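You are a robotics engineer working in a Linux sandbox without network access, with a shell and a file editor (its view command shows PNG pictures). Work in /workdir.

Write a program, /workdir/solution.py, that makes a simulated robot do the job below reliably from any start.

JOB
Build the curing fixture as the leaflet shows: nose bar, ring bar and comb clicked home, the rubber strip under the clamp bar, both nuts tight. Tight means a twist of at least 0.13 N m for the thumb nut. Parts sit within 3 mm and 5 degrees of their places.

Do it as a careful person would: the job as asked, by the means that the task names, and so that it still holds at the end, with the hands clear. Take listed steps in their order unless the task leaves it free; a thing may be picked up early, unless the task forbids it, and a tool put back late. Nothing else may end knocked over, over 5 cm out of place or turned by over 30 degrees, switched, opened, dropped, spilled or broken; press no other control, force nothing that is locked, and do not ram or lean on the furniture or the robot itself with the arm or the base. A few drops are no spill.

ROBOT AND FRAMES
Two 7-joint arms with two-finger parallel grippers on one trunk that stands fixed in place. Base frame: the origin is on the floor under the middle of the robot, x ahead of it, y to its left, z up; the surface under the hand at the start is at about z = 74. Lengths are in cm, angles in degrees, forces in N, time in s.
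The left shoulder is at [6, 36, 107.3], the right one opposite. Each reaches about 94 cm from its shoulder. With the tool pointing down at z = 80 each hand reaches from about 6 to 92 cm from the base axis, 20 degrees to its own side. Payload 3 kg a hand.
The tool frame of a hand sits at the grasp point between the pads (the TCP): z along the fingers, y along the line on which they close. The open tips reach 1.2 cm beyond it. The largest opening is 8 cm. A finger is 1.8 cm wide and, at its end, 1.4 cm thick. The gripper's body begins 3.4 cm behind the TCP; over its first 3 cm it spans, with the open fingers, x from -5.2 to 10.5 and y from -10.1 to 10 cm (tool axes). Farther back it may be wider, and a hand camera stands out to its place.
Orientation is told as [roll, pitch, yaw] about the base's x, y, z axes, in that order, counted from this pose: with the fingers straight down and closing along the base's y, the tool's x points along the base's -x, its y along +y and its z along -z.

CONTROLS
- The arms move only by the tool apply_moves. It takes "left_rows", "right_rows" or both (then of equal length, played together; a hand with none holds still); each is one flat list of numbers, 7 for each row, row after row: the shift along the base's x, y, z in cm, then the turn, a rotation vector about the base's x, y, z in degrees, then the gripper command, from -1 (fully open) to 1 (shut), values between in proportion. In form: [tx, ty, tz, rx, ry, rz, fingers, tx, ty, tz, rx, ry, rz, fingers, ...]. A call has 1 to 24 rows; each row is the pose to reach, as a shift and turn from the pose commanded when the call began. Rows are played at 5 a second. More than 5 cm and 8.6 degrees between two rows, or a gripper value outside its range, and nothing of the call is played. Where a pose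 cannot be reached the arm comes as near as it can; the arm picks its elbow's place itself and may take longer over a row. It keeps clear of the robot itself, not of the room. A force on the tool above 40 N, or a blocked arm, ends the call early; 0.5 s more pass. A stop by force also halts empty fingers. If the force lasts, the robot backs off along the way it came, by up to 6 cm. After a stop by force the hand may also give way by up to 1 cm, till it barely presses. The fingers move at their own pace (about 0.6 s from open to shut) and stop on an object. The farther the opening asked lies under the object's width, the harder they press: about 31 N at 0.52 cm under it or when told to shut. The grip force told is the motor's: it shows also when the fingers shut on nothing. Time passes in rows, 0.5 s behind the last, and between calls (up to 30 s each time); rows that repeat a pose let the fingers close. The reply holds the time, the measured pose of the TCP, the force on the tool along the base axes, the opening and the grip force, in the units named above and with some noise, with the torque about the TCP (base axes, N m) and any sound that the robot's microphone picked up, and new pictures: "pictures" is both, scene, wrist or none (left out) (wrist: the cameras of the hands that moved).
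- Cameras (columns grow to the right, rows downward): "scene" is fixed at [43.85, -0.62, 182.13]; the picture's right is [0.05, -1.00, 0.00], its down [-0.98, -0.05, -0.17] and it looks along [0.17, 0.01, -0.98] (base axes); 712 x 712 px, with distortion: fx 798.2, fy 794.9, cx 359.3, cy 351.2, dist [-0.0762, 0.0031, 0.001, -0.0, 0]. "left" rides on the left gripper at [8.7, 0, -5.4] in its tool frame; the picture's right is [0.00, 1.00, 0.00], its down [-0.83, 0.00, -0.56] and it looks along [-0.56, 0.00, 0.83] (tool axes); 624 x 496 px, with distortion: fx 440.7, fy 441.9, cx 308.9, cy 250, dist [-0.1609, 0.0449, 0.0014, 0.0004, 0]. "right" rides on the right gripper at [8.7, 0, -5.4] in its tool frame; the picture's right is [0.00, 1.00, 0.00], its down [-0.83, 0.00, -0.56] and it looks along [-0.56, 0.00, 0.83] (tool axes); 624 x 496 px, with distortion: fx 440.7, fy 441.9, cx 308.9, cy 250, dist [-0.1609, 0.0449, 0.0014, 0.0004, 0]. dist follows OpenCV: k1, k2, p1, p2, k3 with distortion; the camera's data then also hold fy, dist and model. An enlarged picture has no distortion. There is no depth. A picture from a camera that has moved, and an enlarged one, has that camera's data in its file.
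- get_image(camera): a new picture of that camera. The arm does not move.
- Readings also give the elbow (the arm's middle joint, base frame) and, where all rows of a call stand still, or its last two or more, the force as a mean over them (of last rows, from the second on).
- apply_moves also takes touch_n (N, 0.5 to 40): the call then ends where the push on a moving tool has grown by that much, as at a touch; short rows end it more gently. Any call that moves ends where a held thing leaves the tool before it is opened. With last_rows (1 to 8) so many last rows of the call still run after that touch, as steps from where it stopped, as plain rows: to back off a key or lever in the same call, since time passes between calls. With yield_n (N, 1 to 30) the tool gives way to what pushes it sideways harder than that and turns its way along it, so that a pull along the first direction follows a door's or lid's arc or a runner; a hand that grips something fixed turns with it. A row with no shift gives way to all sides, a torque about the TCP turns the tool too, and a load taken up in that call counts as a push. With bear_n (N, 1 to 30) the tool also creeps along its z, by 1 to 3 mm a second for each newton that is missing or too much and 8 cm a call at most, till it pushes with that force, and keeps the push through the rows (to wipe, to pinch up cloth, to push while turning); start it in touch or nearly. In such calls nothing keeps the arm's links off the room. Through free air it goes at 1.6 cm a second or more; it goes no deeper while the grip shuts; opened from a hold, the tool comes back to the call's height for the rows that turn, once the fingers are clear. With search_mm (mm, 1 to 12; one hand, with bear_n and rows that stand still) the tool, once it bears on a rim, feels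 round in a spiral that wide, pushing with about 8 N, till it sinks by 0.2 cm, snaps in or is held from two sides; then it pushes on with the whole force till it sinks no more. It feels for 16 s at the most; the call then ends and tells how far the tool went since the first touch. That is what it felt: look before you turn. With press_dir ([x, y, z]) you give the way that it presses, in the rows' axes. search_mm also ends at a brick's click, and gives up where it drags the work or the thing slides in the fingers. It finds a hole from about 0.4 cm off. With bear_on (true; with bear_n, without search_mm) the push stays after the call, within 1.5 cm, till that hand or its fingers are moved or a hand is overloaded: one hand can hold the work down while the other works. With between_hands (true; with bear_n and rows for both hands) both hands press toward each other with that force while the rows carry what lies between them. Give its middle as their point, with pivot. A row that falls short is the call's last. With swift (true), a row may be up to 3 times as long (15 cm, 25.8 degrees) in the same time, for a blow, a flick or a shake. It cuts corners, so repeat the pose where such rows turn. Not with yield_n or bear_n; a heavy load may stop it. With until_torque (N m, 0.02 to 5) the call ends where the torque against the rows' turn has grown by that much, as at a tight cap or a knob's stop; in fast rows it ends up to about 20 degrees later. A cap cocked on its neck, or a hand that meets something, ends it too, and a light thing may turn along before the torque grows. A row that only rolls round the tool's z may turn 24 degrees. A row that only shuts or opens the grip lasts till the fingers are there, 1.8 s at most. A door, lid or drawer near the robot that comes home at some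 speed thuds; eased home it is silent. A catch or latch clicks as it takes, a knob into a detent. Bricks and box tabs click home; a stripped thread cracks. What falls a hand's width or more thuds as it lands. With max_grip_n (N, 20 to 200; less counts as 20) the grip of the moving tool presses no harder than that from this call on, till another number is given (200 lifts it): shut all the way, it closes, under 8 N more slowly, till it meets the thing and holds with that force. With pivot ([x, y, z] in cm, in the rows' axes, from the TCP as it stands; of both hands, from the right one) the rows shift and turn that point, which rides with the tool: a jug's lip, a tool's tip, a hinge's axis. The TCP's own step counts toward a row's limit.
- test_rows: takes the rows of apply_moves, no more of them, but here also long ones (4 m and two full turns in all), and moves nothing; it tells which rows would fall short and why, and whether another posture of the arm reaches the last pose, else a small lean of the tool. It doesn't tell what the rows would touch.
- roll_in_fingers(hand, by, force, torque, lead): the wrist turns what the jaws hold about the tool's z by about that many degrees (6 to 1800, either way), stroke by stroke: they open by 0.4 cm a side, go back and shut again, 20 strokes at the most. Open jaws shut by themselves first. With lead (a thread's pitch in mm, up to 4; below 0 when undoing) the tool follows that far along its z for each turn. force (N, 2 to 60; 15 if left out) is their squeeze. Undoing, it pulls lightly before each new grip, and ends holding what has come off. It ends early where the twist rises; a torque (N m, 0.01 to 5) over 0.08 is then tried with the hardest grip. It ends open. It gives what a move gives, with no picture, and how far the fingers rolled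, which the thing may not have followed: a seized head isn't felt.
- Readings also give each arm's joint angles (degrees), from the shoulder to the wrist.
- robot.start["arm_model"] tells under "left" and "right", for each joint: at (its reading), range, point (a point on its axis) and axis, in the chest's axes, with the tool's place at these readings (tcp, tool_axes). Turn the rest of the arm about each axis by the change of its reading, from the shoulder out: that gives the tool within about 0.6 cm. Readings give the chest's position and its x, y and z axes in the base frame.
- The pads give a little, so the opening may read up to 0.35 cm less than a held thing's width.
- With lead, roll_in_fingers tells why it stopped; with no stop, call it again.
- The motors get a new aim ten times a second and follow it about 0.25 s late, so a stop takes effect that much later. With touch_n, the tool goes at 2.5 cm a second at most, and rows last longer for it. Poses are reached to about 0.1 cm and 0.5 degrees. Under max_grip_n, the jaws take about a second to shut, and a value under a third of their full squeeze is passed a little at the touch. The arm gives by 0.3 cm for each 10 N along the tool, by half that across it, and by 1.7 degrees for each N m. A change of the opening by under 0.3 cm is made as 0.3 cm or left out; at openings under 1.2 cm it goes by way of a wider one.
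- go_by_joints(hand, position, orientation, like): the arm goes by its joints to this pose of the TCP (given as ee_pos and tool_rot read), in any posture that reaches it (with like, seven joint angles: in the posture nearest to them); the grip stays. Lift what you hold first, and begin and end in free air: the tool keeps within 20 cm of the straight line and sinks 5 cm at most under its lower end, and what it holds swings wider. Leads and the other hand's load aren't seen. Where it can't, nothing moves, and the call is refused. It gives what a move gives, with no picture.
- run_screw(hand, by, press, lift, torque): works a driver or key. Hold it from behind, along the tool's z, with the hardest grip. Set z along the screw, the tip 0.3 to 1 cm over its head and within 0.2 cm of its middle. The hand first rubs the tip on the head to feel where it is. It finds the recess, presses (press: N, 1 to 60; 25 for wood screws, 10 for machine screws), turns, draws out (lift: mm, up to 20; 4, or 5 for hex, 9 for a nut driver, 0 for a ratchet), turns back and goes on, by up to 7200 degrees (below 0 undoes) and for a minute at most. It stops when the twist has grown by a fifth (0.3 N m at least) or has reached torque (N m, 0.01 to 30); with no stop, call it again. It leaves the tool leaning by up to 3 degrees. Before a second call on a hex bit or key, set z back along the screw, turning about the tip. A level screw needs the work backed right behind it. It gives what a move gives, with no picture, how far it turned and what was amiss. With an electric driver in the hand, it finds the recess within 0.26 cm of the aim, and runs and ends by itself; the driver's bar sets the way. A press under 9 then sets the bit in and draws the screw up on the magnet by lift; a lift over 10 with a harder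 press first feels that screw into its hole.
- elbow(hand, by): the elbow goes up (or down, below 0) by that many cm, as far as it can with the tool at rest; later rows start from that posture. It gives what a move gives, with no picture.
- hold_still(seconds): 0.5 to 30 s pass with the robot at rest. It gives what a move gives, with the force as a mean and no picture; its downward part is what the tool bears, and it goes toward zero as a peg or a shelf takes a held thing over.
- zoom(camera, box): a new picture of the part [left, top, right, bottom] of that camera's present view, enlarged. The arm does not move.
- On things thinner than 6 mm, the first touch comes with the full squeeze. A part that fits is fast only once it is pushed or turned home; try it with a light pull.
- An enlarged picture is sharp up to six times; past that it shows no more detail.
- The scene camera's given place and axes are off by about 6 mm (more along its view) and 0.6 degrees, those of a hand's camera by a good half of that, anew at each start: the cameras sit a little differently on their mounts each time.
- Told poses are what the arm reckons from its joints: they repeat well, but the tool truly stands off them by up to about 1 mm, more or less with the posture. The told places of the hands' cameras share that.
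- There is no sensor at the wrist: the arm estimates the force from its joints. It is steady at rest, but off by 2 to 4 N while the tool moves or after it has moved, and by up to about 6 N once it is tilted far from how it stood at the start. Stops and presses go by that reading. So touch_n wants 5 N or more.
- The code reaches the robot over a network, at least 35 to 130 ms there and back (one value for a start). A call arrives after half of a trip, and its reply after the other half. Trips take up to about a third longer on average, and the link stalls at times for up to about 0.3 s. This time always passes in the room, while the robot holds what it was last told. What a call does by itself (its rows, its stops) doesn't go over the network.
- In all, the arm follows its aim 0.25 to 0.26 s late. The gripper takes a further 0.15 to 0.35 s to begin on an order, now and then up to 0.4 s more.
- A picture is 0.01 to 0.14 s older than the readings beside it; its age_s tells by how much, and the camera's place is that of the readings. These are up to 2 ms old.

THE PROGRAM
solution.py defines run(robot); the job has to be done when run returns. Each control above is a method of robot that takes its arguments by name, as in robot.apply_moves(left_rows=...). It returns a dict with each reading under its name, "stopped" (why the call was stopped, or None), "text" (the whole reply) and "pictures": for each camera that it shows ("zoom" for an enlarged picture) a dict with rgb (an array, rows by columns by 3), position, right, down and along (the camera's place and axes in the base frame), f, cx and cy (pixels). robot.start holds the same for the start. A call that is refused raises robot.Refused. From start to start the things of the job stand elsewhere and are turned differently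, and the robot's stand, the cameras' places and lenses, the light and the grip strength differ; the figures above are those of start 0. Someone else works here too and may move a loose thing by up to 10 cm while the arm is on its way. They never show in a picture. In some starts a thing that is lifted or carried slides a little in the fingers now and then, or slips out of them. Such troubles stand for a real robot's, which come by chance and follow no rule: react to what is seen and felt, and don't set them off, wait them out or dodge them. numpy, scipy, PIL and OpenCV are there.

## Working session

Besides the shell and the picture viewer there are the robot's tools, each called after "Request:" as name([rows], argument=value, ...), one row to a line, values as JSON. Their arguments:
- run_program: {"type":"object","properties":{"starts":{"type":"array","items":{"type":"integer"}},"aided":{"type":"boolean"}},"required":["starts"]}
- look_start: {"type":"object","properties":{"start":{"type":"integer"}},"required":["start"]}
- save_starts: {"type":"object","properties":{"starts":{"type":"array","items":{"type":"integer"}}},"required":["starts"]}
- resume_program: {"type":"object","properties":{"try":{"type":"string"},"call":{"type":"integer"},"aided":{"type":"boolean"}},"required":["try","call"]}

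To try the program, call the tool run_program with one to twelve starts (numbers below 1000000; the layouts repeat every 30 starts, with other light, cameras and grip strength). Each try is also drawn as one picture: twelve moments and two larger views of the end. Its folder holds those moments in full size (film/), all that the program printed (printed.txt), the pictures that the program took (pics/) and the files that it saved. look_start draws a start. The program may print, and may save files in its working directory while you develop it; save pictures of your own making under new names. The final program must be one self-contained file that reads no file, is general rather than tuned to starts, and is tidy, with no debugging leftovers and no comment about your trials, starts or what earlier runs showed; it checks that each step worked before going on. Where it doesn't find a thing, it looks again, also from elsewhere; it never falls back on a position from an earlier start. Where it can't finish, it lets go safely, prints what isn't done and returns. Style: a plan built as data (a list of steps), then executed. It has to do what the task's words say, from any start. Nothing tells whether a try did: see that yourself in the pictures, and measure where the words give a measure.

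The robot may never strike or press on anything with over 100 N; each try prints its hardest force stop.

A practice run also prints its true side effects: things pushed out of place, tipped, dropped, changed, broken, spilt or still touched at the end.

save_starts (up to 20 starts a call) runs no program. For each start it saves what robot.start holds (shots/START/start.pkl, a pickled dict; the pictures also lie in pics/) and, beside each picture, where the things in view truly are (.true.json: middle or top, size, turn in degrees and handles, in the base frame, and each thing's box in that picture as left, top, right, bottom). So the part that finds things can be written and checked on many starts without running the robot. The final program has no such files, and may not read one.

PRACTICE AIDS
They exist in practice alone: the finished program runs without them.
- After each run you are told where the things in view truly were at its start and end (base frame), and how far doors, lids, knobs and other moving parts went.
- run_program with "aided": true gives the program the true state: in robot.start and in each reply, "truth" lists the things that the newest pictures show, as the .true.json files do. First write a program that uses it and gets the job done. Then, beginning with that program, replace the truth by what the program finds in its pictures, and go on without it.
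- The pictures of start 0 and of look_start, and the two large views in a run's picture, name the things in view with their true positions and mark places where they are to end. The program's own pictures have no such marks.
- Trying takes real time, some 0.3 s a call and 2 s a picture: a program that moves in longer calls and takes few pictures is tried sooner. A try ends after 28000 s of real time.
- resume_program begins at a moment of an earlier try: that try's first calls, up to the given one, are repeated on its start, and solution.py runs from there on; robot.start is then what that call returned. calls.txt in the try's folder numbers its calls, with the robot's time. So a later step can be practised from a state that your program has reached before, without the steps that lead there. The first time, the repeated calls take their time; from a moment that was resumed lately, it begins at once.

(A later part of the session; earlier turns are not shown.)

```bash
cd /workdir; cat src/g_handle.py
```

```text
# ---------------------------------------------------------------- handling loose things

WORK_SITE = np.array([49.0, 0.0])   # where both hands work at ease
LOOK_HEIGHT = 8.5                   # of the hand over its grip, for a close look
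LEANS = (0, 15, -15, 24, -28, -38, -46)     # of the tool, toward its camera
FINGER_ROOM = 1.4                   # by which the fingers open wider than a thing
PUSH_GAP = 0.55                     # between the fingers and a thing, before a push
PAD_POINTS = box_points((-0.8, 0, -0.7), (0.8, 0, 1.1), 0.2)


def grip_pose(thing, yaw=0, lean=0):
    """The tool's pose in the frame of the thing that it takes; deep where that grip is not the one to build with."""
    deep = thing.kind is not PLATE and (lean or thing.roll or thing.fallen)
    height = (0.25 if deep else thing.kind.grip_height) - thing.size[2] / 2
    return shift(0, POCKET_Y * (thing.kind is PLATE), height) @ turn(z=yaw) @ shift(x=lean / 60) @ leaning(lean)


def set_down_lean(thing, pose):
    """The tool's lean that best levels a thing held at this pose, or stands a nut up; and the tilt that is left."""
    up = (pose @ turn(x=thing.roll * (thing.kind is NUT)))[:3, 2]
    lean = np.clip(np.degrees(np.arctan2(-up[0], -up[2])), min(LEANS), max(LEANS))
    return lean, np.degrees(np.arccos(np.clip(leaning(lean)[2, :3] @ up, -1, 1)))


def bites(thing, tool):
    """Whether enough of a pad lies against the thing's side; a nut's side touches it along a line."""
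    points = carry(inverse(thing.pose @ turn(x=thing.roll)) @ tool, PAD_POINTS)
    if thing.kind is NUT:
        return np.sum((np.hypot(*points.T[:2]) < 0.15) & (np.abs(points[:, 2] - 0.2) < 0.45)) >= 3
    return np.sum(np.all(np.abs(points) < np.divide(thing.kind.size, 2), axis=1)) >= 6


def grips(thing):
    """The ways to take a thing, each (cost, pose of the tool).

    A nut that is not upright is taken with a steep lean, so that leaning the other way tips it up by a quarter turn.
    """
    yaws, places = (0, 180), [0]
    if thing.kind is NUT:
        yaws = range(0, 360, 20) if thing.round and thing.pose[2, 2] > 0.98 else (90, 270)
    elif thing.kind is not PLATE:
        ends = [thing.size[0] / 2 + beyond for beyond in (-0.3, 0.45) if thing.fallen]
        places += [side * along for along in (1.5, 2.8, 3.6, *ends) for side in (-1, 1)]
    raises = [0] if thing.kind is PLATE else np.arange(0, thing.size[2], 0.25)
    for yaw, along, lean, higher in itertools.product(yaws, places, LEANS, raises):
        spot = thing.pose @ shift(along)
        tool = level(spot, spot[2, 3] + higher) @ grip_pose(thing, yaw, lean)
        if bites(thing, tool):
            tilt = set_down_lean(thing, inverse(tool) @ thing.pose)[1] if thing.kind is NUT else 0
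            yield 10 * bool(along or lean) + abs(along) + abs(lean + 13) / 6 + 8 * higher + tilt, tool


def pushes(thing, side, along):
    """The ways to set the shut fingers behind a thing, to push it toward this side of its own; each (cost, tool)."""
    middle = thing.pose @ shift(along)
    start = level(middle, max(middle[2, 3] - (0.5 if thing.kind is PLATE else 0.25), BENCH + 0.2)) @ turn(z=side)
    asides, raises = ((0, -0.9, 0.9), np.arange(0, thing.size[2] / 2, 0.3)) if thing.fallen else ([0], [0])
    fingers, solids = outline(0.0)[len(HAND_POINTS):], thing.shape.placed_solids(thing.pose)
    for yaw, lean, aside, higher in itertools.product(range(0, 360, 45 if thing.fallen else 15), LEANS, asides, raises):
        tool = start @ shift(-20, aside, higher) @ turn(z=yaw) @ leaning(lean)
        gap = first_hits(carry(tool, fingers), start[:3, 0], solids).min()
        if gap < 20:
            cost = abs(wrap(yaw, 90)) / 12 + abs(lean) / 8 + 3 * abs(aside) + 4 * higher
            yield cost, shift(*(gap - PUSH_GAP) * start[:3, 0]) @ tool


def shoved(thing, along, way):
    """Where a thing ends that is pushed this way; pushed off its middle, it swings about a point on the other side."""
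    if not along:
        return shift(*way) @ thing.pose
    pivot = thing.pose @ shift(-thing.size[0] ** 2 / 12 / along)
    x, y, _ = carry(inverse(pivot), carry(thing.pose, (along, 0, 0)) + way)
    return pivot @ turn(z=np.degrees(np.arctan(y / x))) @ inverse(pivot) @ thing.pose


def strain(hand, tool):
    return abs(swivel(hand, tool)) / 60 + max(0, stretch(hand, tool) - 55) / 5 + max(0, 15 - wrist_bend(hand, tool)) / 8


def crowding(hand, tool, wall):
    """How near a pose brings the arm to a wall on the right: by its wrist, or by a lean that swings its elbow out."""
    return 5 * max(0, wall + 16 - carry(tool, WRIST)[1]) + 6 * max(0, tool[1, 2]) * (hand == "right")


@dataclass
class Push:
    thing: Thing
    way: np.ndarray
    end: np.ndarray     # the pose that the thing should have afterwards
    hand: str
    tool: np.ndarray


class Obstacles:
    """What a hand has to keep clear of: the surroundings, and these things with a margin round them."""

    def __init__(self, surroundings, things, margin):
        solids = solids_of(things)
        self.surroundings = surroundings
        self.frames = np.reshape([inverse(pose) for pose, _ in solids], (-1, 4, 4))
        self.halves = np.reshape([half + (margin, margin, 0.1) for _, half in solids], (-1, 1, 3))

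    def clear(self, points, tool):
        """Whether no point of the hand lies in or under anything."""
        if headroom(self.surroundings, points, tool) < 0.1:
            return False
        frames, low = self.frames @ tool, points[carry(tool, points)[:, 2] < BENCH + 9]
        local = low @ frames[:, :3, :3].transpose(0, 2, 1) + frames[:, None, :3, 3]
        local[..., :2] = np.abs(local[..., :2])
        return not np.all(local < self.halves, axis=2).any()

    def admit(self, points, tool):
        """Whether the hand can come down to this pose."""
        return all(self.clear(points, tool @ shift(z=-back)) for back in (0, 1, 3, LOOK_HEIGHT))


def fit_across(view, load, pose, reaches):
    """The pose of a held thing, corrected at its height only."""
    return fit_pose([view], load.shape, pose, [0.5, 0.1, 0, 0, 0, not load.round], reaches=reaches)


def fit_freely(view, load, pose):
    """The pose that a held thing seems to have, with the play that the fingers leave it."""
    spread = [0.3, 0.03, 0.3, 0.5, 2, 0.3 * (not load.round)]
    return fit_pose([view], load.shape, pose, spread, reaches=(0.08, 0.05, 0.05))


def fit_held(view, load, expected, leeway):
    """The pose of a thing that has just been taken, the pose that it seems to have, and how well that fits.

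    Its height is known but for the leeway. Teeth and stripes let a fit catch beside the true place.
    """
    nudges, fits = grid(x=(0.6, 0.04), y=(0.28, 0.04), z=(leeway, 0.04)), []
    starts = [fit_across(view, load, expected @ shift(along), (0.25, 0.15)) for along in (0, 0.25, -0.25)]
    for start in starts + [search_pose([view], load.shape, expected, nudges, 0.04)]:
        pose = fit_across(view, load, start, (0.08, 0.05))
        seen = fit_freely(view, load, pose)
        fits.append((pose, seen, support([view], load.shape, seen) - 0.05 * bool(fits)))
    return max(fits, key=lambda fit: fit[2])


def held_squarely(load):
    return load.sure and abs(load.pose[0, 3]) < 0.7 and load.pose[2, 2] < -0.9985


class Handler(Workplace):
    """Picks things up, turns them over and puts them down."""

    def __init__(self, robot):
        super().__init__(robot)
        self.site = shift(*WORK_SITE)   # where the plate is to stand
        self.failed = []                # poses of the tool at which a grip or a push came to nothing

    def holder(self):
        return next((hand for hand in HANDS if self.arms.load[hand]), None)

    def effort(self, hand, tool):
        """What speaks against a pose of the tool: the arm's strain, and earlier failures there."""
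        return strain(hand, tool) + 6 * sum(np.abs(tool - pose).max() < 0.3 for pose in self.failed)

    def cheapest(self, options, fits, hands=HANDS):
        """Of the options, each (cost, tool), the cheapest that fits and is within reach, as (hand, tool)."""
        least, choice, wall = np.inf, None, self.bench.right_end()
        for cost, tool in sorted(options, key=lambda option: option[0]):
            if cost < least and fits(tool):
                for hand in hands:
                    total = cost + self.effort(hand, tool) + crowding(hand, tool, wall)
                    if total < least and comfortable(hand, tool):
                        least, choice = total, (hand, tool)
        return choice

    def choose_grip(self, thing, others):
        """The hand, the tool's pose and the opening to take a thing with; a tight fit only where no other will do."""
        surroundings, options = self.bench.surroundings(), list(grips(thing))
        for margin, play in ((0.55, FINGER_ROOM), (0.15, 0.8), (0.05, 0.4))[:2 + thing.fallen]:
            obstacles = Obstacles(surroundings, others, margin)
            points = np.vstack([outline(thing.width + play), outline(thing.width)[len(HAND_POINTS):]])
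            if choice := self.cheapest(options, lambda tool: obstacles.admit(points, tool)):
                return *choice, thing.width + play
        return None

    def approach(self, thing, hand, tool, opening):
        """Has a close look at the thing and goes down to the tool's pose beside it; gives that in the thing's frame."""
        arms = self.arms
        if thing.round and not thing.fallen:
            thing.pose = shift(*thing.pose[:3, 3]) @ turn(z=heading(tool @ DOWN))
        grip = inverse(thing.pose) @ tool
        arms.asked[hand] = 8.0
        self.travel(hand, tool @ shift(z=-LOOK_HEIGHT))
        if not thing.fallen:
            view = arms.look(hand, corners(thing.pose, thing.size / 2 + 1.6))
            self.sight(view, thing, 1.2)
            rival = thing.kind in (COMB, NUT) and identify(view, list(postures(thing.kind, thing.pose)))
            unlike = rival and (rival.roll != thing.roll or difference(rival.pose, thing.pose)[1] > 20)
            if unlike and rival.score > thing.score:
                self.bench.note(rival)
                raise Trouble(f"the {thing.kind.name} lies otherwise than it seemed from afar")
        thing.sure = False
        arms.asked[hand] = opening
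        arms.move(hand, thing.pose @ grip @ shift(z=-3), step=1.5)
        arms.descend(hand, thing.pose @ grip)
        arms.settle(hand, thing.pose @ grip)
        return grip

    def pick(self, *things):
        """Lifts the first of the things that the fingers get at, or else makes room; fallen parts go first."""
        things = self.bench.fallen_parts() or things
        for thing in things:
            if choice := self.choose_grip(thing, self.bench.others(thing)):
                hand, tool, _ = choice
                self.failed.append(tool)
                self.take(hand, thing, self.approach(thing, *choice))
                self.failed.pop()
                self.bench.remove(thing)
                return self.arms.rise(hand, 2.5)
        self.make_room(things[0])

    def take(self, hand, thing, grip, leeway=0.0):
        """Shuts the fingers, which centre the thing, and notes how it sits between them."""
        arms = self.arms
        if thing.fallen:
            arms.grip(hand, max(thing.size[1:]), under=1.4)
        else:
            arms.grip(hand, thing.width)
        tool = arms.pose(hand)
        pose = at_height(tool @ inverse(grip), thing.pose[2, 3])
        load = arms.load[hand] = Thing(thing.kind, inverse(tool) @ pose, thing.roll, mounted=thing.mounted, sure=False)
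        if thing.fallen or (thing.kind is NUT and thing.roll):
            return
        view = arms.look(hand)
        pose, seen, score = fit_held(view, load, pose, leeway)
        load.pose, load.in_view = inverse(tool) @ pose, (inverse(view.pose) @ pose, inverse(view.pose) @ seen)
        load.sure = score > GOOD_FIT
        if load.kind.striped and load.roll % 180 == 0:
            load.roll = 0 if shows_stripes(view, load.size, seen) else 180

    def sight_load(self, hand, view):
        """Corrects the pose of the load from a view; raises where it has slid too far in the fingers."""
        load, tool = self.arms.load[hand], self.arms.pose(hand)
        pose, first_seen = (view.pose @ pose for pose in load.in_view)
        sunk = search_pose([view], load.shape, first_seen @ shift(z=-0.4), grid(z=(0.4, 0.03)), 0.03)
        fits = [fit_freely(view, load, start) for start in (first_seen, sunk)]
        stayed, slid = (support([view], load.shape, fit) for fit in fits)
        seen = fits[int(slid > stayed + 0.05)]
        if np.any(np.abs(offset(first_seen, seen)[::2]) > (0.1, 0.15, 1.5)):
            pose = seen @ inverse(first_seen) @ pose
        load.pose = inverse(tool) @ fit_across(view, load, pose, (0.08, 0.05))
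        load.sure = max(stayed, slid) > GOOD_FIT
        if not held_squarely(load):
            raise Trouble(f"the {load.kind.name} has slid in the fingers")

    def free_spot(self, hand, keep_free):
        """A pose of the tool that sets its load down flat in the open, where either hand can take it again."""
        arms = self.arms
        load = arms.load[hand]
        room, from_tall = (field[::8, ::8] for field in self.bench.room(self.bench.things()))
        spots = GROUND[::8, ::8, :2]
        from_hand, from_site, from_plate = (np.linalg.norm(spots - place, axis=2)
                                            for place in (arms.aim[hand][:2, 3], WORK_SITE, keep_free))
        cost = (from_hand / 10 + from_site / 5
                + 2 * np.maximum(0, 18 - from_plate) + np.maximum(0, 16 - from_tall) + 3 * np.maximum(0, 7 - room))
        cost[(room < load.size[0] / 2 + 0.8) | (from_plate < 15)] = np.inf
        leant = leaning(set_down_lean(load, load.pose)[0])
        opening = arms.opening(hand) + FINGER_ROOM
        points, obstacles = outline(opening, load), Obstacles(self.bench.surroundings(), self.bench.things(), 0.55)
        lowest = min(carry(leant, points)[:, 2].min(), -0.3)
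        leant = shift(*-(leant @ load.pose)[:2, 3], BENCH - lowest) @ leant
        best = zip(*np.unravel_index(np.argsort(cost, axis=None)[:40], cost.shape))
        options = [(cost[index], shift(*spots[index]) @ turn(z=yaw) @ leant)
                   for index in best if cost[index] < np.inf for yaw in range(0, 360, 30)]
        choice = self.cheapest(options, lambda tool: obstacles.admit(points, shift(z=0.2) @ tool), [hand])
        if not choice:
            raise Trouble(f"there is no free spot for the {load.kind.name}")
        return choice[1]

    def put_down(self, hand, tool):
        """Lowers the load toward this pose of the tool till it touches the bench, and lets go."""
        arms = self.arms
        self.travel(hand, shift(z=2.5) @ tool)
        arms.move(hand, shift(z=-0.15) @ tool, step=0.3, touch_n=8)
        thing = arms.release(hand, FINGER_ROOM)
        thing.pose, thing.sure = level(thing.pose, thing.resting_height), thing.sure and thing.pose[2, 2] > 0.99
        self.bench.note(thing)
        arms.rise(hand, 4)

    def put_aside(self, hand, keep_free=None):
        keep_free = self.plate().pose[:2, 3] if keep_free is None else keep_free
        self.put_down(hand, self.free_spot(hand, keep_free))

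    def open_pushes(self, pushed):
        """The pushes on a thing that run into nothing, best first."""
        bench, points, margin = self.bench, outline(0.0), 0.05 if pushed.fallen else 0.35
        surroundings, others = bench.surroundings(), bench.others(pushed)
        around, at_start = Obstacles(surroundings, others, margin), Obstacles(surroundings, bench.things(), margin)
        foot = BENCH + 2 if pushed.kind is PLATE else corners(pushed.pose, pushed.size / 2)[:, 2].min()
        blocked = bench.unsafe() | (stacked(surroundings, others, margin - 0.05) > foot + 0.3)
        places = [(side, 0) for side in range(0, 360, 30 if pushed.kind is NUT else 90)]
        if pushed.kind not in (NUT, PLATE):
            places += itertools.product((90, 270), (-2.8, 2.8))
        options = []
        for side, along in places:
            starts = [start for start in pushes(pushed, side, along) if at_start.admit(points, start[1])]
            slants = (0,) if pushed.kind is NUT or along else (0, -25, 25)
            lengths = (2, 3.5) if along else (1, 2, 4, 7, 10) if pushed.fallen else (3, 6, 10)
            for slant, length in itertools.product(slants, lengths):
                way = length * turn(z=heading(pushed.pose) + side + slant)[:3, 0]
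                cost = (3 * (side % 180 == 0 and pushed.kind is not NUT) + abs(slant) / 10 + abs(length - 6) / 2
                        + apart(shoved(pushed, along, way), shift(*WORK_SITE)) / 4)
                options.append((cost, along, way, starts))
        for _, along, way, starts in sorted(options, key=lambda option: option[0]):
            path = [way * share for share in np.linspace(0, 1.1, 8)]
            overlaps = [np.sum(blocked & footprint(shoved(pushed, along, step), pushed.size / 2)) for step in path]
            if max(overlaps) < overlaps[0] + 5 and (choice := self.cheapest(
                    starts, lambda tool: all(around.clear(points, shift(*step) @ tool) for step in path))):
                yield Push(pushed, way, shoved(pushed, along, way), *choice)

    def choose_push(self, thing):
        """A push on the thing or a neighbour after which it can be gripped, or else one that brings it nearer."""
        near = sorted(self.bench.things(), key=lambda each: apart(each.pose, thing.pose))
        site, nearer = shift(*WORK_SITE), []
        on_plate = thing.pose[2, 3] > BENCH + PLATE_HEIGHT
        for pushed in [thing] if on_plate else [each for each in near if apart(each.pose, thing.pose) < 14]:
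            for push in self.open_pushes(pushed):
                moved = replace(pushed, pose=push.end)
                others = [moved if each is pushed else each for each in self.bench.others(thing)]
                if self.choose_grip(moved if pushed is thing else thing, others):
                    return push
                if on_plate or (pushed.kind is not PLATE and apart(push.end, site) < apart(pushed.pose, site) - 0.3):
                    nearer.append(push)
        if not nearer:
            raise Trouble(f"the fingers do not get at the {thing.kind.name}")
        return nearer[0]

    def make_room(self, thing):
        """Pushes a thing that cannot be gripped where it lies, or its neighbour, into the open with the finger tips."""
        arms = self.arms
        try:
            push = self.choose_push(thing)
            hand, gap = push.hand, PUSH_GAP * unit(push.way)
            self.failed.append(push.tool)
            self.approach(push.thing, hand, push.tool, 0.0)
            arms.move(hand, shift(*push.way + gap) @ arms.aim[hand], step=0.5, touch_n=12)
            push.thing.pose = push.end
            arms.move(hand, shift(*-gap) @ arms.aim[hand])
            arms.rise(hand, 5)
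        finally:
            thing.sure = False

    def searches(self, kind):
        """When all looking has failed, the plate is pushed aside: the part may have slid under it."""
        yield from super().searches(kind)
        if kind is not PLATE:
            place = self.plate().pose[:2, 3]
            yield self.make_room, [Thing(kind, shift(*place, BENCH + kind.size[2] / 2), fallen=True)]
            yield self.look_over, place
            yield self.trace, (kind, *place)

    def roll_over(self, hand):
        """Turns the load a quarter about its length: the other hand takes its end, rolls, and gives it back."""
        arms, helper, side = self.arms, other(hand), SIDE[hand]
        load = arms.load[hand]
        self.travel(hand, shift(47, self.plate().pose[1, 3] + 20 * side, 92.5) @ turn(z=-90 * side) @ DOWN)
        self.sight_load(hand, arms.look(hand))
        middle = carry(arms.pose(hand), load.pose[:3, 3])
        end = shift(*middle) @ shift(y=-side * (load.size[0] / 2 - 0.4)) @ turn(x=90 * side) @ DOWN
        arms.asked[helper] = load.size[2] + 1.9
        elbow_in = shift(56, -26 * side, 92) @ DOWN     # by way of this pose the helper's elbow does not swing out
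        self.travel(helper, elbow_in, alone=False)
        self.travel(helper, end @ shift(z=-8), alone=False)
        try:
            arms.move(helper, end @ shift(z=-3))
            arms.descend(helper, end)
            arms.settle(helper, end)
            arms.grip(helper, load.size[2])
            part = arms.release(hand, 2.3)
            quarter = 90 if part.roll < 0 else -90
            rolled = end @ turn(z=quarter * np.sign(part.pose[:3, 0] @ end[:3, 2]))
            part.roll = int(wrap(part.roll + quarter))
            arms.load[helper] = Thing(part.kind, inverse(rolled) @ part.pose, part.roll, sure=False)
            arms.move(helper, rolled)
            view = arms.look(hand)
            hiding = finger_solids(arms.pose(helper), arms.opening(helper))
            part.pose = fit_pose([view], part.shape, part.pose, [0.2, 0.2, 0.2, 1, 1, 1], hiding)
            part.pose = level(part.pose, part.pose[2, 3])
            grip = grip_pose(part, 0 if part.pose[:3, 0] @ arms.aim[hand][:3, 0] < 0 else 180)
            arms.settle(hand, part.pose @ grip)
            self.take(hand, part, grip, leeway=0.36)
            arms.load[helper] = None
        finally:
            if not arms.load[helper]:
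                arms.set_fingers(helper, 3.5)
            arms.move(helper, arms.aim[helper] @ shift(z=-9), end @ shift(z=-9))
            self.travel(helper, elbow_in, alone=False)

    def fetch(self, kind):
        """Ends with one hand holding a part of this kind upright by its middle, and tells which."""
        for _ in range(12):
            hand = self.holder()
            load = hand and self.arms.load[hand]
            if not load:
                self.pick(*self.locate(kind))
            elif load.kind is not kind or not held_squarely(load):
                self.put_aside(hand)
            elif load.roll:
                self.roll_over(hand)
            else:
                return hand
        raise Trouble(f"the {kind.name} cannot be got into a good grip")

    def choose_site(self):
        """Where the plate should stand, and the parts that lie in its way there."""
        plate, parts = self.bench.plate, self.bench.parts
        room, from_tall = self.bench.room([])
        spots = GROUND[..., :2]
        farther = np.max([np.linalg.norm(spots - shoulder(hand)[:2], axis=2) for hand in HANDS], axis=0)
        outside = np.maximum(0, np.abs(spots - (51, 0)) - (5, 9)).sum(2) + np.maximum(0, farther - 62)
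        cost = (np.linalg.norm(spots - WORK_SITE, axis=2) / 4 + 5 * outside
                + 3 * np.maximum(0, 19 - from_tall) + 10 * np.maximum(0, 9.5 - room))
        body = np.ones(np.int32(plate.size[:2] / CELL) | 1, np.uint8)
        gaps = [distance_to(cv2.dilate(np.uint8(footprint(part.pose, part.size / 2)), body) > 0) for part in parts]
        for gap in gaps:
            cost += 6 * (gap < 3) + np.maximum(0, 7 - gap) / 3
        best = np.unravel_index(cost.argmin(), cost.shape)
        site = shift(*spots[best], plate.resting_height)
        return site, [part for part, gap in zip(parts, gaps) if gap[best] < 3]

    def place_plate(self):
        """Stands the plate square before the robot, where both hands get at it from all sides."""
        for _ in range(16):
            hand = self.holder()
            load = hand and self.arms.load[hand]
            if not load:
                for kind in KINDS:
                    self.locate(kind)
                plate = self.plate()
                self.site, in_the_way = self.choose_site()
                placed = apart(plate.pose, self.site) < 3 and abs(wrap(heading(plate.pose), 180)) < 20
                if placed and not self.bench.fallen_parts():
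                    return
                self.pick(*in_the_way or [plate])
            elif load.kind is PLATE:
                tools = [self.site @ turn(z=yaw) @ inverse(load.pose) for yaw in (0, 180)]
                self.put_down(hand, min(tools, key=lambda tool: strain(hand, tool)))
            else:
                self.put_aside(hand, self.site[:2, 3])
        raise Trouble("the plate cannot be brought to a free place")
```

```bash
cd /workdir; cat w/lib.py w/seat2.py w/seat3.py w/dev.py w/build.sh w/ed.py; ls runs | tail -30
```

```text
import sys,pickle,json,glob,os,time; sys.path.insert(0,'/workdir/w')
_src=''.join(open(f).read() for f in sorted(glob.glob('/workdir/src/*.py')))
exec(compile(_src,'src','exec'))
np.set_printoptions(precision=2,suppress=True,linewidth=170)
from mont import mont
KN={'fixture plate':PLATE,'rubber strip':STRIP,'clamp bar':CLAMP_BAR,'slotted nose bar':NOSE_BAR,'brass ring bar':RING_BAR,'cord comb':COMB,'thumb nut':NUT}
def layout(n):
    T=[]
    for f in sorted(glob.glob(f'/workdir/shots/{n}/pics/*.true.json')):
        for t in json.load(open(f))['things']:
            if not any(u['name']==t['name'] and u['centre']==t['centre'] for u in T): T.append(t)
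    return T
def load_pic(f):
    d=json.load(open(f[:-4]+'.json')); d['rgb']=cv2.imread(f)[...,::-1].copy(); return d

def load_bench(f):
    d=pickle.load(open(f,'rb')) if isinstance(f,str) else f; b=Bench(); n=MAP_SIZE[0]*MAP_SIZE[1]
    b.seen=np.unpackbits(d['seen'])[:n].reshape(MAP_SIZE).astype(bool); b.bare=np.unpackbits(d['bare'])[:n].reshape(MAP_SIZE).astype(bool); b.own_tint=d['own']
    K={k.name:k for k in KINDS}
    b.mounted+=[[*CLICK_SEATS,STRIP_SEAT,CLAMP_SEAT,*NUT_SEATS][k] for k in d.get('mounted',[])]
    for name,pose,roll,sure in d['things']:
        t=Thing(K[name],pose,roll,sure=sure,mounted=b.mounted if name=='plate' else [])
        if name=='plate': b.plate=t
        else: b.parts.append(t)
    return b,d
def draw_bench(b,marks=()):
    h=b.heights()-BENCH; im=np.zeros(MAP_SIZE+(3,),np.uint8); im[b.seen]=(90,90,90); im[b.bare]=(60,130,60)
    im[h>.1]=(im[h>.1]*.5+np.c_[np.clip(h[h>.1]*20+60,0,127),np.clip(h[h>.1]*4,0,127),h[h>.1]*0]).astype(np.uint8)
    for p in marks: im[footprint(p,PLATE.size/np.float64(2))&~footprint(p,np.array(PLATE.size)/2-.4)]=255
    return im[::-1,::-1].copy()
def overlay(v,items,scale=1.0,within=0.045):
    im=cv2.resize(v.rgb,None,fx=scale,fy=scale,interpolation=cv2.INTER_CUBIC)
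    for s,pose,bl in items:
        m=match_edges(v,s,pose,within,bl)
        if m:
            u=v.project(carry(pose,m.points)); ok=m.found&(np.abs(m.misses(pose))<np.maximum(within,1.4/m.scale))
            for a,o in zip(u,ok): cv2.circle(im,tuple(int(round(((k+.5)*scale-.5)*16)) for k in a),20,(0,255,255) if o else (255,0,0),-1,cv2.LINE_AA,4)
    return im
def pic_of(run,call):
    d=f'/workdir/runs/{run}/'; takers=[l for l in open(d+'calls.txt') if 'get_image' in l or 'zoom' in l]
    fs=[f for f in sorted(glob.glob(d+'pics/*.png')) if not f.split('/')[-1].startswith('000')]
    return fs[max(i for i,l in enumerate(takers) if int(l.split()[0])<=call)]
from lib import *
import re
SEATS={'nose':NOSE_SEAT,'ring':RING_SEAT,'comb':COMB_SEAT,'rubber':STRIP_SEAT,'clamp':CLAMP_SEAT}
out=[]
for lf in sorted(glob.glob('/workdir/runs/0[3-9]*/log.txt')):
    run=lf.split('/')[-2]; d=os.path.dirname(lf)
    if not glob.glob(d+'/pics/*.png'): continue
    L=open(lf).read().split('\n')
    if 'find the plate' not in L[0]: continue
    for i,l in enumerate(L):
        m=re.match(r'\s*\[\d+s #(\d+)\] seat (\w+) .*foot (\S+) \[(.*)\]',l)
        if not m or m[2]=='thumb': continue
        call=int(m[1]); p=re.search(r'\(([-\d.]+),([-\d.]+),([-\d.]+) h([-\d.]+)\)',L[i-1])
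        if not p: continue
        sts=[f for f in sorted(glob.glob(d+'/state*.pkl')) if int(f[-8:-4])<=call]
        try:
            b,st=load_bench(sts[-1]); f=pic_of(run,call); pic=load_pic(f)
        except Exception as e: print(run,e); continue
        hand='left' if 'left' in f.split('/')[-1] else 'right'
        out.append(dict(run=run,call=call,seat=m[2],ok=m[3]!='None',sup=float(m[4].split(',')[-1]),f=f,mount=st['mount'][hand],mounted=st.get('mounted',[]),plate=shift(*map(float,p.groups()[:3]))@turn(z=float(p[4]))))
pickle.dump(out,open('/workdir/w/seats.pkl','wb')); print(len(out),sum(o['seat']=='comb' for o in out))
from lib import *
SEATS={'nose':NOSE_SEAT,'ring':RING_SEAT,'comb':COMB_SEAT,'rubber':STRIP_SEAT,'clamp':CLAMP_SEAT}
ALL=[*CLICK_SEATS,STRIP_SEAT,CLAMP_SEAT,*NUT_SEATS]
def upper(shape,z):
    s=Shape(); k=shape.points[:,2]>z; s.points,s.tangents,s.radii,s.solids=shape.points[k],shape.tangents[k],shape.radii[k],shape.solids; return s
R={}
for o in pickle.load(open('seats.pkl','rb')):
    v=View(load_pic(o['f']),o['mount']); seat=SEATS[o['seat']]; sh=seat.kind.shape
    bl=[]
    for k in o['mounted']:
        s=ALL[k]
        if s is not seat: bl+=s.kind.shape.placed_solids(o['plate']@s.pose(s.foot),.04)
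    ex=fit_pose([v],PLATE.shape,o['plate'],[1,1,.05,.1,.1,3],bl,(.12,.08,.05))
    e=ex@seat.pose((seat.foot+seat.laid)/2)
    seen=fit_pose([v],sh,e,[.1,.1,.1,.5,1,1],reaches=(.12,.08,.05))
    top=upper(sh,seat.kind.size[2]/2-.05)
    a,b=support([v],sh,seen),support([v],top,seen)
    if abs(a-o['sup'])>.06: continue
    R.setdefault((o['seat'],o['ok']),[]).append((round(b,2),round(a,2),o['run'],o['call'],o['f'][-14:]))
for k,r in R.items():
    r.sort(key=lambda x:x[0]); print(k,len(r))
    for x in (r[:6] if k[1] else r[-7:]): print('   ',*x)

# ---- development only
import pickle, time as _time, traceback
np.set_printoptions(precision=2, suppress=True, linewidth=190)
def six(p): return np.r_[p[:3,3],rotation_vector(p)]
def xyh(p): return f"({p[0,3]:.2f},{p[1,3]:.2f},{p[2,3]:.2f} h{heading(p):.1f})"
def overlay(v,items,scale=1.0,within=0.045):
    im=cv2.resize(v.rgb,None,fx=scale,fy=scale,interpolation=cv2.INTER_CUBIC)
    for s,pose,bl in items:
        m=match_edges(v,s,pose,within,bl)
        if m:
            u=v.project(carry(pose,m.points)); ok=m.found&(np.abs(m.misses(pose))<np.maximum(within,1/m.scale))
            for a,o in zip(u,ok): cv2.circle(im,tuple(int(round(((k+.5)*scale-.5)*16)) for k in a),14,(0,255,255) if o else (255,0,0),-1,cv2.LINE_AA,4)
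    return im
_odd={}; _n=[0]; _J=[None]; _calls=[0]
def save(tag,v,items):
    _n[0]+=1; cv2.imwrite(f'o{_n[0]:03d}_{tag}.jpg',overlay(v,items)[...,::-1]); return f'o{_n[0]:03d}'
_log=open('log.txt','w'); _print=print
def log(*a): _print(f"  [{_J[0].arms.reading['time']:.0f}s #{_calls[0]}]",*a,file=_log,flush=True)
def print(*a):
    _print(*a,file=_log,flush=True)
    if str(a[0]).startswith((' ','Stopped','The fix')): _print(f"[{_J[0].arms.reading['time']:.0f}s #{_calls[0]}]",*a)
def wrapm(cls,name,after=None,before=None):
    f=getattr(cls,name)
    def g(self,*a,**k):
        c=before(self,*a,**k) if before else None
        r=None
        try:
            r=f(self,*a,**k); return r
        finally:
            if after: after(self,r,c,*a,**k)
    g.__name__=name; setattr(cls,name,g)
def _init(self,r,c,robot): _J[0]=self
wrapm(Workplace,'__init__',_init)
def _call(self,r,c,control,**k):
    _calls[0]+=1
    if r and 'leant' in r['text']: print(' LEANT',[l for l in r['text'].split('\n') if 'leant' in l])
    if r and 'left_elbow' in r:
        for h in HANDS:
            q=r[h+'_joint angles']
            if (abs(r[h+'_elbow'][1])>42 or max(abs(q[0]),abs(q[2]))>75 or abs(q[4])>140) and _odd.get(h)!=round(q[0]/5): _odd[h]=round(q[0]/5); log('POSTURE',h,q,r[h+'_elbow'],r[h+'_ee_pos'])
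    if control=='go_by_joints': log('UNWOUND',k['hand'],r and r[k['hand']+'_joint angles'])
    if r and 'until_torque' not in k and (r.get('stopped') or r.get('heard') or 'bear_n' in k or control=='roll_in_fingers'):
        h=k.get('hand') or ('left' if 'left_rows' in k else 'right')
        log(control,h,{a:b for a,b in k.items() if not a.endswith('rows')},'pos',r.get(h+'_ee_pos'),'F',r.get(h+'_force'),'w',r.get(h+'_width'),r.get('fingers rolled') or '',r.get('heard') or '',(r.get('stopped') or '')[:90])
wrapm(Arms,'call',_call)
_sc=[None]; _stripe=shows_stripes; _ff=fit_freely
def fit_freely(view,load,pose):
    r=_ff(view,load,pose); _sc[0]=round(float(_stripe(view,load.size,r)),3); return r
def _sight(self,r,c,view,thing,span,blockers=()):
    log('sight',thing.kind.name,thing.roll,f'{thing.score:.2f}',xyh(thing.pose),'moved',offset(c,thing.pose)[[0,1,5]],save(thing.kind.name.split()[0],view,[(thing.shape,thing.pose,blockers)]))
wrapm(Workplace,'sight',_sight,lambda s,view,thing,*a:thing.pose.copy())
def _note(self,r,c,thing): log('note',thing.kind.name,thing.roll,f'{thing.score:.2f}',xyh(thing.pose),thing.sure)
wrapm(Bench,'note',_note)
def _take(self,r,c,hand,thing,grip,leeway=0):
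    l=self.arms.load[hand]
    if l: log('take',hand,l.kind.name,'w',self.arms.opening(hand),'pose',six(DOWN@l.pose),'seen-pose',l.in_view and offset(*l.in_view),l.sure,_sups[-4:],'roll',l.roll,'stripes',_sc[0])
wrapm(Handler,'take',_take)
def _sl(self,r,c,hand,view):
    l=self.arms.load[hand]; p=self.arms.pose(hand)@l.pose
    log('load',l.kind.name,l.sure,_sups[-2:],'corr',offset(c,l.pose),save('load',view,[(l.shape,p,())]))
wrapm(Handler,'sight_load',_sl,lambda s,hand,view:s.arms.load[hand].pose.copy())
wrapm(Workplace,'calibrate',lambda s,r,c,hand:log('mount',hand,six(s.arms.mount[hand]),xyh(s.bench.plate.pose)))
wrapm(Handler,'approach',None,lambda s,thing,hand,tool,op:log('approach',thing.kind.name,'FALLEN'*thing.fallen,hand,six(inverse(thing.pose)@tool@DOWN),'open',round(op,2),round(swivel(hand,tool)),round(stretch(hand,tool),1)))
wrapm(Handler,'choose_push',lambda s,r,c,thing:print(' push',thing.kind.name,r and (r.thing.kind.name,r.way[:2],r.hand,xyh(r.thing.pose),xyh(r.end))))
wrapm(Workplace,'look_over',None,lambda s,x,y:log('look_over',round(x),round(y)))
_fv=fit_votes; _last=[None,None]; _ffn=fit_fallen
def fit_votes(*a):
    _last[0]=_fv(*a); return _last[0]
def fit_fallen(*a):
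    _last[1]=_ffn(*a); return _last[1]
def _tr(self,r,c,views,kind,x,y):
    (rough,share),(exact,score)=_last; ims=[]; t=fallen(kind,exact,score)
    for v in views:
        im=overlay(v,[(kind.shape,exact,())]); u=v.project(corners(rough,np.divide(kind.size,2)))
        for i,j in itertools.combinations(range(8),2):
            if i^j in(1,2,4): cv2.line(im,tuple(np.int32(u[i])),tuple(np.int32(u[j])),(255,255,0),1,cv2.LINE_AA)
        m=np.int32(np.clip(u.mean(0),200,v.size-200)); ims.append(cv2.resize(im[max(0,m[1]-200):m[1]+200,max(0,m[0]-200):m[0]+200],(400,400)))
    _n[0]+=1; cv2.imwrite(f't{_n[0]:03d}.jpg',np.hstack(ims)[...,::-1])
    pickle.dump(dict(views=[dict(v.__dict__,_smooth={}) for v in views],kind=kind.name,x=x,y=y,bench=c),open(f't{_n[0]:03d}.pkl','wb'))
    print(' trace',kind.name,f'{share:.2f} {score:.2f}',t.roll,xyh(inverse(self.plate.pose)@t.pose),'tilt',t.pose[2,:2],f't{_n[0]:03d}')
SEATS=[*CLICK_SEATS,STRIP_SEAT,CLAMP_SEAT,*NUT_SEATS]
def _pack(b): return dict(seen=np.packbits(b.seen),bare=np.packbits(b.bare),own=b.own_tint,things=[(t.kind.name,t.pose,t.roll,t.sure) for t in b.things()],mounted=[SEATS.index(s) for s in b.mounted])
wrapm(Bench,'trace',_tr,lambda s,*a:_pack(s))
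wrapm(Handler,'choose_site',lambda s,r,c:r and log('site',xyh(r[0]),[p.kind.name for p in r[1]]))
wrapm(Handler,'put_down',None,lambda s,hand,tool:log('put_down',hand,s.arms.load[hand].kind.name,xyh(tool)))
wrapm(Job,'lower',lambda s,r,c,hand,goal,mouth:log('lowered to',offset(goal,s.arms.pose(hand))),lambda s,hand,goal,mouth:log('lower',hand,xyh(goal),'mouth',round(mouth,2)))
wrapm(Arms,'play',lambda s,r,c,hand,poses,**k:'until_torque' in k and log('stroke',round(difference(poses[0],s.pose(hand))[1]+2,1),bool(r and r['stopped']),s.opening(hand)))
wrapm(Arms,'torque',lambda s,r,c,hand:log('torque',r,'held' if s.asked[hand]==0 else '',s.push(other(hand))))
wrapm(Arms,'bear_down',lambda s,r,c,hand,top,force:log('bear_down',hand,force,s.push(hand),offset(top,s.pose(hand))[:3],s.reading[hand+'_joint angles'],round(wrist_bend(hand,top))))
_sup=support; _sups=[]
def support(*a,**k):
    r=_sup(*a,**k); _sups.append(round(float(r),2)); return r
wrapm(Job,'sight_seat',lambda s,r,c,hand,seat:log('seat',seat.kind.name,'foot',r and r[1] and round(r[1],3),_sups[-1:]))
def _dump(self,r,c,action,arguments):
    a=self.arms
    pickle.dump(dict(_pack(self.bench),mount=a.mount,asked=a.asked,latched=a.latched,calls=_calls[0],aim=a.aim,site=self.site,pics={h:dict(a.robot.start['pictures'][h],rgb=np.zeros((496,624,1),bool)) for h in HANDS}),open(f'state{_calls[0]:04d}.pkl','wb'))
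    log('step ended',r or '')
wrapm(Job,'carry_out',_dump)
PLAN=[(n,getattr(Job,a.__name__),*r) for n,a,*r in PLAN]
#!/bin/bash
# usage: build.sh [extra files]
cd /workdir; cat src/*.py "$@" > solution.py; python3 -m py_compile solution.py && wc -l solution.py
def sub(f,a,b,n=1):
    s=open(f).read(); assert s.count(a)>=1,(f,a); assert n!=1 or s.count(a)==1,(f,a,s.count(a)); open(f,'w').write(s.replace(a,b))
def cut(f,a,b,new):
    s=open(f).read(); i=s.index(a); j=s.index(b,i) if b else len(s); open(f,'w').write(s[:i]+new+s[j:])
053_start266
053_start267
053_start268
053_start269
053_start286
053_start287
054_start290
054_start300
054_start301
054_start302
054_start303
054_start304
054_start305
054_start306
054_start307
054_start308
054_start309
054_start310
057_start311
057_start312
057_start313
057_start314
057_start315
057_start316
057_start317
057_start318
057_start319
057_start320
057_start321
057_start322
```

```bash
cd /workdir/runs/057_start321; grep -n "lay the clamp" log.txt; sed -n "$(grep -n 'lay the clamp' log.txt | cut -d: -f1),+45p" log.txt | cut -c1-220
```

```text
128:lay the clamp bar on the strip
lay the clamp bar on the strip
  [364s #242] approach clamp bar  left [  0.     0.     1.05   0.    -0.   180.  ] open 3.0 -17 66.2
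  [369s #244] sight clamp bar 0 1.00 (76.46,12.45,74.40 h99.9) moved [-0.02 -0.23  0.25] o035
  [376s #251] take left clamp bar w 1.48 pose [  0.13   0.08  -1.03  -0.     0.   179.84] seen-pose [-0.07  0.   -0.07 -0.01  0.4  -0.06] True [0.95, 0.56, 0.95, 0.95] roll 0 stripes 0.0
  [382s #254] apply_moves left {} pos [49.11, -6.52, 82.13] F [0.9, 0.4, -0.6] w 0.0   stopped in row 14 (left hand): the held thing left the tool; the commanded pose is now the
  the clamp bar slipped out of the left hand
  [382s #254] note clamp bar 0 0.00 (49.24,-6.44,74.40 h179.7) False
  [387s #256] look_over 49 -2
  [392s #259] note plate 0 0.79 (49.26,-1.56,76.70 h-0.2) True
  [398s #261] sight plate 0 0.84 (49.33,-1.67,76.70 h-0.1) moved [ 0.07 -0.11  0.08] o036
  [398s #261] seat clamp bar foot 0.76 [0.8]
  [398s #261] step ended 
set the first nut on its stud
  [398s #261] approach thumb nut  right [  0.     0.     1.05  -0.    -0.   -20.  ] open 3.28 6 56.7
  [404s #263] sight thumb nut 0 0.76 (67.20,-15.11,74.70 h70.0) moved [ 0.05 -0.24  0.  ] o037
  [413s #270] take right thumb nut w 1.77 pose [-0.01 -0.03 -0.93  0.   -0.    0.  ] seen-pose [-0.12  0.    0.09  0.07  0.13  0.  ] True [0.97, 0.97, 0.97, 0.97] roll 0 stripes 0.0
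  [419s #275] load thumb nut True [0.94, 0.94] corr [ 0.03 -0.1   0.04 -0.02 -0.04 -0.02] o038
  [419s #275] sight plate 0 0.69 (49.42,-1.59,76.70 h-0.3) moved [ 0.12  0.1  -0.17] o039
  [423s #279] load thumb nut True [0.98, 0.98] corr [-0.01 -0.03 -0.06  0.03 -0.02 -0.02] o040
  [423s #279] sight plate 0 0.71 (49.42,-1.66,76.70 h-0.3) moved [ 0.01 -0.07 -0.32] o041
  [426s #281] lower right (45.10,-6.41,80.47 h-41.9) mouth 0.32
  [428s #282] apply_moves right {'bear_n': 10} pos [45.09, -6.41, 80.41] F [-2.0, -4.0, 8.6] w 1.71   
  [428s #282] lowered to [-0.01  0.01  0.06 -0.22  0.03  0.07]
  [430s #284] note thumb nut 0 0.00 (45.19,-6.30,79.47 h138.0) False
  [433s #287] sight plate 0 0.73 (49.38,-1.76,76.70 h-0.1) moved [-0.04 -0.14  0.1 ] o042
  [433s #287] seat thumb nut foot 2.135 [0.96]
  [433s #287] step ended 
run the first nut down
  [445s #290] sight plate 0 0.59 (49.35,-1.74,76.70 h0.1) moved [-0.02 -0.03  0.03] o043
  [445s #290] seat thumb nut foot 2.082 [0.9]
  [512s #294] roll_in_fingers left {'hand': 'left', 'by': 1800, 'force': 15, 'torque': 0.1, 'lead': 0.8} pos [44.44, -6.11, 80.56] F [2.6, -0.3, -1.0] w 2.82 1040.0  
  [520s #298] sight plate 0 0.67 (49.03,-1.74,76.70 h-4.6) moved [-0.32 -0.01 -4.77] o044
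  [520s #298] seat thumb nut foot 1.888 [0.96]
  [588s #302] roll_in_fingers left {'hand': 'left', 'by': np.float64(1027.8612737321687), 'force': 15, 'torque': 0.1, 'lead': 0.8} pos [44.1, -5.72, 80.44] F [2.5, 0.7, -3.7] w 2.9 1028.0  
  [594s #304] step ended 
set the second nut on its stud
  [594s #304] approach thumb nut  right [   0.      0.      1.05   -0.     -0.   -120.  ] open 3.28 -9 66.9
  [604s #307] sight thumb nut 0 0.80 (74.70,-5.85,74.70 h60.0) moved [ 0.17 -0.16  0.  ] o045
  [613s #314] take right thumb nut w 1.79 pose [ 0.12 -0.02 -1.07 -0.    0.    0.  ] seen-pose [-0.17  0.01  0.13  0.08  0.19 -0.  ] True [0.97, 0.97, 0.65, 0.97] roll 0 stripes 1.0
  [619s #319] load thumb nut True [0.95, 0.95] corr [-0.05  0.04 -0.06 -0.08  0.06 -0.07] o046
  [619s #319] sight plate 0 0.72 (48.89,-1.45,76.70 h-7.3) moved [-0.17  0.28 -2.74] o047
  [621s #321] load thumb nut True [0.92, 0.92] corr [-0.01 -0.01  0.05  0.02  0.02  0.08] o048
  [621s #321] sight plate 0 0.78 (48.93,-1.43,76.70 h-7.4) moved [0.04 0.06 0.13] o049
  [624s #324] lower right (52.41,-6.75,80.64 h-145.9) mouth 0.32
  [626s #325] apply_moves right {'bear_n': 10} pos [52.47, -6.71, 80.59] F [-2.6, -2.4, 10.2] w 1.77   
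  [626s #325] lowered to [-0.07  0.    0.05 -0.15 -0.31 -0.25]
```

```bash
cd /workdir/runs/057_start315; cut -c1-200 log.txt | head -120; ls
```

```text
find the plate and the parts
  [0s #0] look_over 50 22
  [4s #3] look_over 78 30
  [6s #6] note clamp bar 0 0.81 (76.70,12.95,74.40 h131.3) True
  [6s #7] look_over 78 8
  [11s #10] note thumb nut 0 0.74 (73.19,-11.23,74.70 h90.0) True
  [11s #11] note ring bar 0 0.99 (75.74,-2.54,74.45 h53.0) True
  [11s #11] look_over 50 0
  [20s #15] note thumb nut 0 0.73 (51.30,-29.46,74.70 h-180.0) True
  [20s #16] note rubber strip 0 0.97 (55.87,0.78,74.40 h10.1) True
  [20s #16] look_over 50 -24
  [26s #19] note plate 0 0.96 (70.37,-20.49,76.70 h-2.4) True
  [26s #20] note comb -90 0.94 (66.67,-32.01,74.55 h140.5) True
  [26s #20] look_over 78 -34
  [34s #23] note nose bar 0 0.96 (77.71,-33.54,74.45 h74.4) True
  [34s #23] look_over 78 -10
  [40s #25] step ended 
stand the plate where both hands reach it
  [40s #25] site (49.00,0.00,76.70 h0.0) ['rubber strip']
  [40s #25] approach rubber strip  right [ 0.    0.    1.05 -0.   -0.    0.  ] open 3.02 -71 54.3
  [44s #27] sight rubber strip 0 0.99 (55.89,0.66,74.40 h10.2) moved [ 0.   -0.12  0.09] o001
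  [51s #34] take right rubber strip w 1.4 pose [ 0.   -0.06 -1.05  0.   -0.   -0.14] seen-pose [ 0.08  0.    0.01 -0.   -1.25 -0.11] True [0.69, 0.45, 0.53, 0.69] roll 0 stripes 0.0
  [53s #35] put_down right rubber strip (57.15,-16.38,75.50 h-120.0)
  [61s #37] apply_moves right {'touch_n': 8} pos [57.28, -16.42, 75.42] F [1.1, 0.2, 1.8] w 1.4   stopped in row 9 (right hand): the force on the tool changed by as much as was asked; the 
  [63s #38] note rubber strip 0 0.00 (57.33,-16.45,74.40 h59.8) True
  [64s #39] site (49.00,0.00,76.70 h0.0) []
  [64s #39] approach plate  right [ 0.   -1.4   1.35  0.   -0.    0.  ] open 3.16 -60 57.7
  [68s #42] sight plate 0 0.94 (70.65,-20.64,76.70 h-2.4) moved [ 0.29 -0.13  0.02] o002
  [76s #49] take right plate w 1.67 pose [-0.02  1.4  -1.37 -0.   -0.    0.27] seen-pose [ 0.02  0.   -0.04 -0.04 -0.11 -0.02] True [0.6, 0.42, 0.29, 0.64] roll 0 stripes 0.0
  [77s #50] put_down right plate (49.01,-1.40,78.07 h179.7)
  [86s #55] note plate 0 0.00 (49.11,0.07,76.70 h-0.0) True
  [87s #56] site (49.00,0.00,76.70 h0.0) []
  [87s #56] step ended 
check the left camera against the plate
  [108s #66] mount left [ 0.06  0.06 -0.45 -0.13  0.1  -0.19] (49.07,0.09,76.70 h-0.0)
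  [108s #66] step ended 
check the right camera against the plate
  [137s #77] mount right [-0.12 -0.01 -0.37 -0.24 -0.19  0.02] (49.09,-0.01,76.70 h-0.4)
  [137s #77] step ended 
lay the nose bar on its pins
  [137s #77] approach nose bar  right [-1.5  0.   1.  -0.  -0.   0. ] open 3.4 29 63.5
  [144s #80] sight nose bar 0 1.00 (77.83,-33.91,74.45 h74.4) moved [-0.33 -0.22  0.08] o003
  the right hand shut to 0.0 cm on a part of 2.0 cm
  [157s #88] look_over 49 0
  [161s #91] note plate 0 0.85 (49.20,0.03,76.70 h-0.4) True
  [161s #91] look_over 78 -34
  [168s #94] note nose bar 0 0.95 (83.08,-31.15,74.45 h71.9) True
 push nose bar ('nose bar', array([-0.72,  5.96]), 'right', '(83.08,-31.15,74.45 h71.9)', '(82.35,-25.20,74.45 h71.9)')
  [168s #94] approach nose bar  right [ -6.57   0.31   1.14 -11.77 -11.77 -89.44] open 0.0 -62 62.7
  [179s #96] sight nose bar 0 0.99 (82.96,-31.23,74.45 h72.0) moved [-0.12  0.09  0.07] o004
  [190s #104] look_over 82 -25
  [194s #107] note nose bar 0 0.95 (83.93,-25.94,74.45 h67.2) True
 push nose bar None
  the fingers do not get at the nose bar
  [202s #108] look_over 49 0
  [205s #111] note plate 0 0.84 (49.05,0.09,76.70 h0.0) True
  [205s #111] look_over 84 -26
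  [213s #115] note nose bar 0 0.94 (83.95,-25.95,74.45 h67.1) True
 push nose bar None
  the fingers do not get at the nose bar
  [221s #116] look_over 49 0
  [224s #119] note plate 0 0.84 (49.05,0.11,76.70 h0.0) True
  [224s #119] look_over 84 -26
  [233s #123] note nose bar 0 0.95 (83.91,-25.94,74.45 h67.1) True
 push nose bar None
  the fingers do not get at the nose bar
  [241s #124] look_over 49 0
  [244s #127] note plate 0 0.85 (49.06,0.09,76.70 h0.0) True
  [244s #127] look_over 84 -26
  [254s #131] note nose bar 0 0.94 (83.94,-25.92,74.45 h67.1) True
 push nose bar None
  the fingers do not get at the nose bar
  [263s #132] look_over 49 0
  [266s #135] note plate 0 0.84 (49.06,0.11,76.70 h0.0) True
  [266s #135] look_over 84 -26
  [276s #139] note nose bar 0 0.95 (83.93,-25.97,74.45 h67.0) True
 push nose bar None
  the fingers do not get at the nose bar
  [283s #140] look_over 49 0
  [286s #143] note plate 0 0.85 (49.07,0.10,76.70 h0.0) True
  [286s #143] look_over 84 -26
  [295s #147] note nose bar 0 0.95 (83.91,-25.96,74.45 h67.1) True
 push nose bar None
  the fingers do not get at the nose bar
  [301s #148] look_over 49 0
  [305s #151] note plate 0 0.86 (49.02,0.11,76.70 h0.0) True
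  [305s #151] look_over 84 -26
  [313s #155] note nose bar 0 0.95 (83.95,-25.92,74.45 h67.1) True
 push nose bar None
  the fingers do not get at the nose bar
  [320s #156] look_over 49 0
  [323s #159] note plate 0 0.85 (49.07,0.07,76.70 h-0.0) True
  [323s #159] look_over 84 -26
  [332s #163] note nose bar 0 0.95 (83.92,-25.92,74.45 h67.1) True
 push nose bar None
  the fingers do not get at the nose bar
  [339s #164] look_over 49 0
  [343s #167] note plate 0 0.85 (49.04,0.12,76.70 h-0.0) True
  [343s #167] look_over 84 -26
  [352s #171] note nose bar 0 0.95 (83.93,-25.94,74.45 h67.1) True
 push nose bar None
  the fingers do not get at the nose bar
  [359s #172] look_over 49 0
  [363s #175] note plate 0 0.85 (49.04,0.10,76.70 h0.0) True
  [363s #175] look_over 84 -26
  [372s #179] note nose bar 0 0.95 (83.91,-25.93,74.45 h67.1) True
 push nose bar None
  the fingers do not get at the nose bar
  [379s #180] look_over 49 0
  [382s #183] note plate 0 0.85 (49.08,0.10,76.70 h-0.0) True
  [382s #183] look_over 84 -26
  [391s #187] note nose bar 0 0.95 (83.94,-25.96,74.45 h67.1) True
 push nose bar None
  the fingers do not get at the nose bar
  [391s #187] step ended the fingers do not get at the nose bar
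  [397s #188] step ended 
Stopped: the fingers do not get at the nose bar. Not done: lay the nose bar on its pins; click the nose bar home; lay the ring bar on its pins; click the ring bar home; stand the comb in its pocket; c
calls.txt
film
film.png
log.txt
o001_rubber.jpg
o002_plate.jpg
o003_nose.jpg
o004_nose.jpg
pics
printed.txt
solution.py
state0025.pkl
state0056.pkl
state0066.pkl
state0077.pkl
state0187.pkl
state0188.pkl
```

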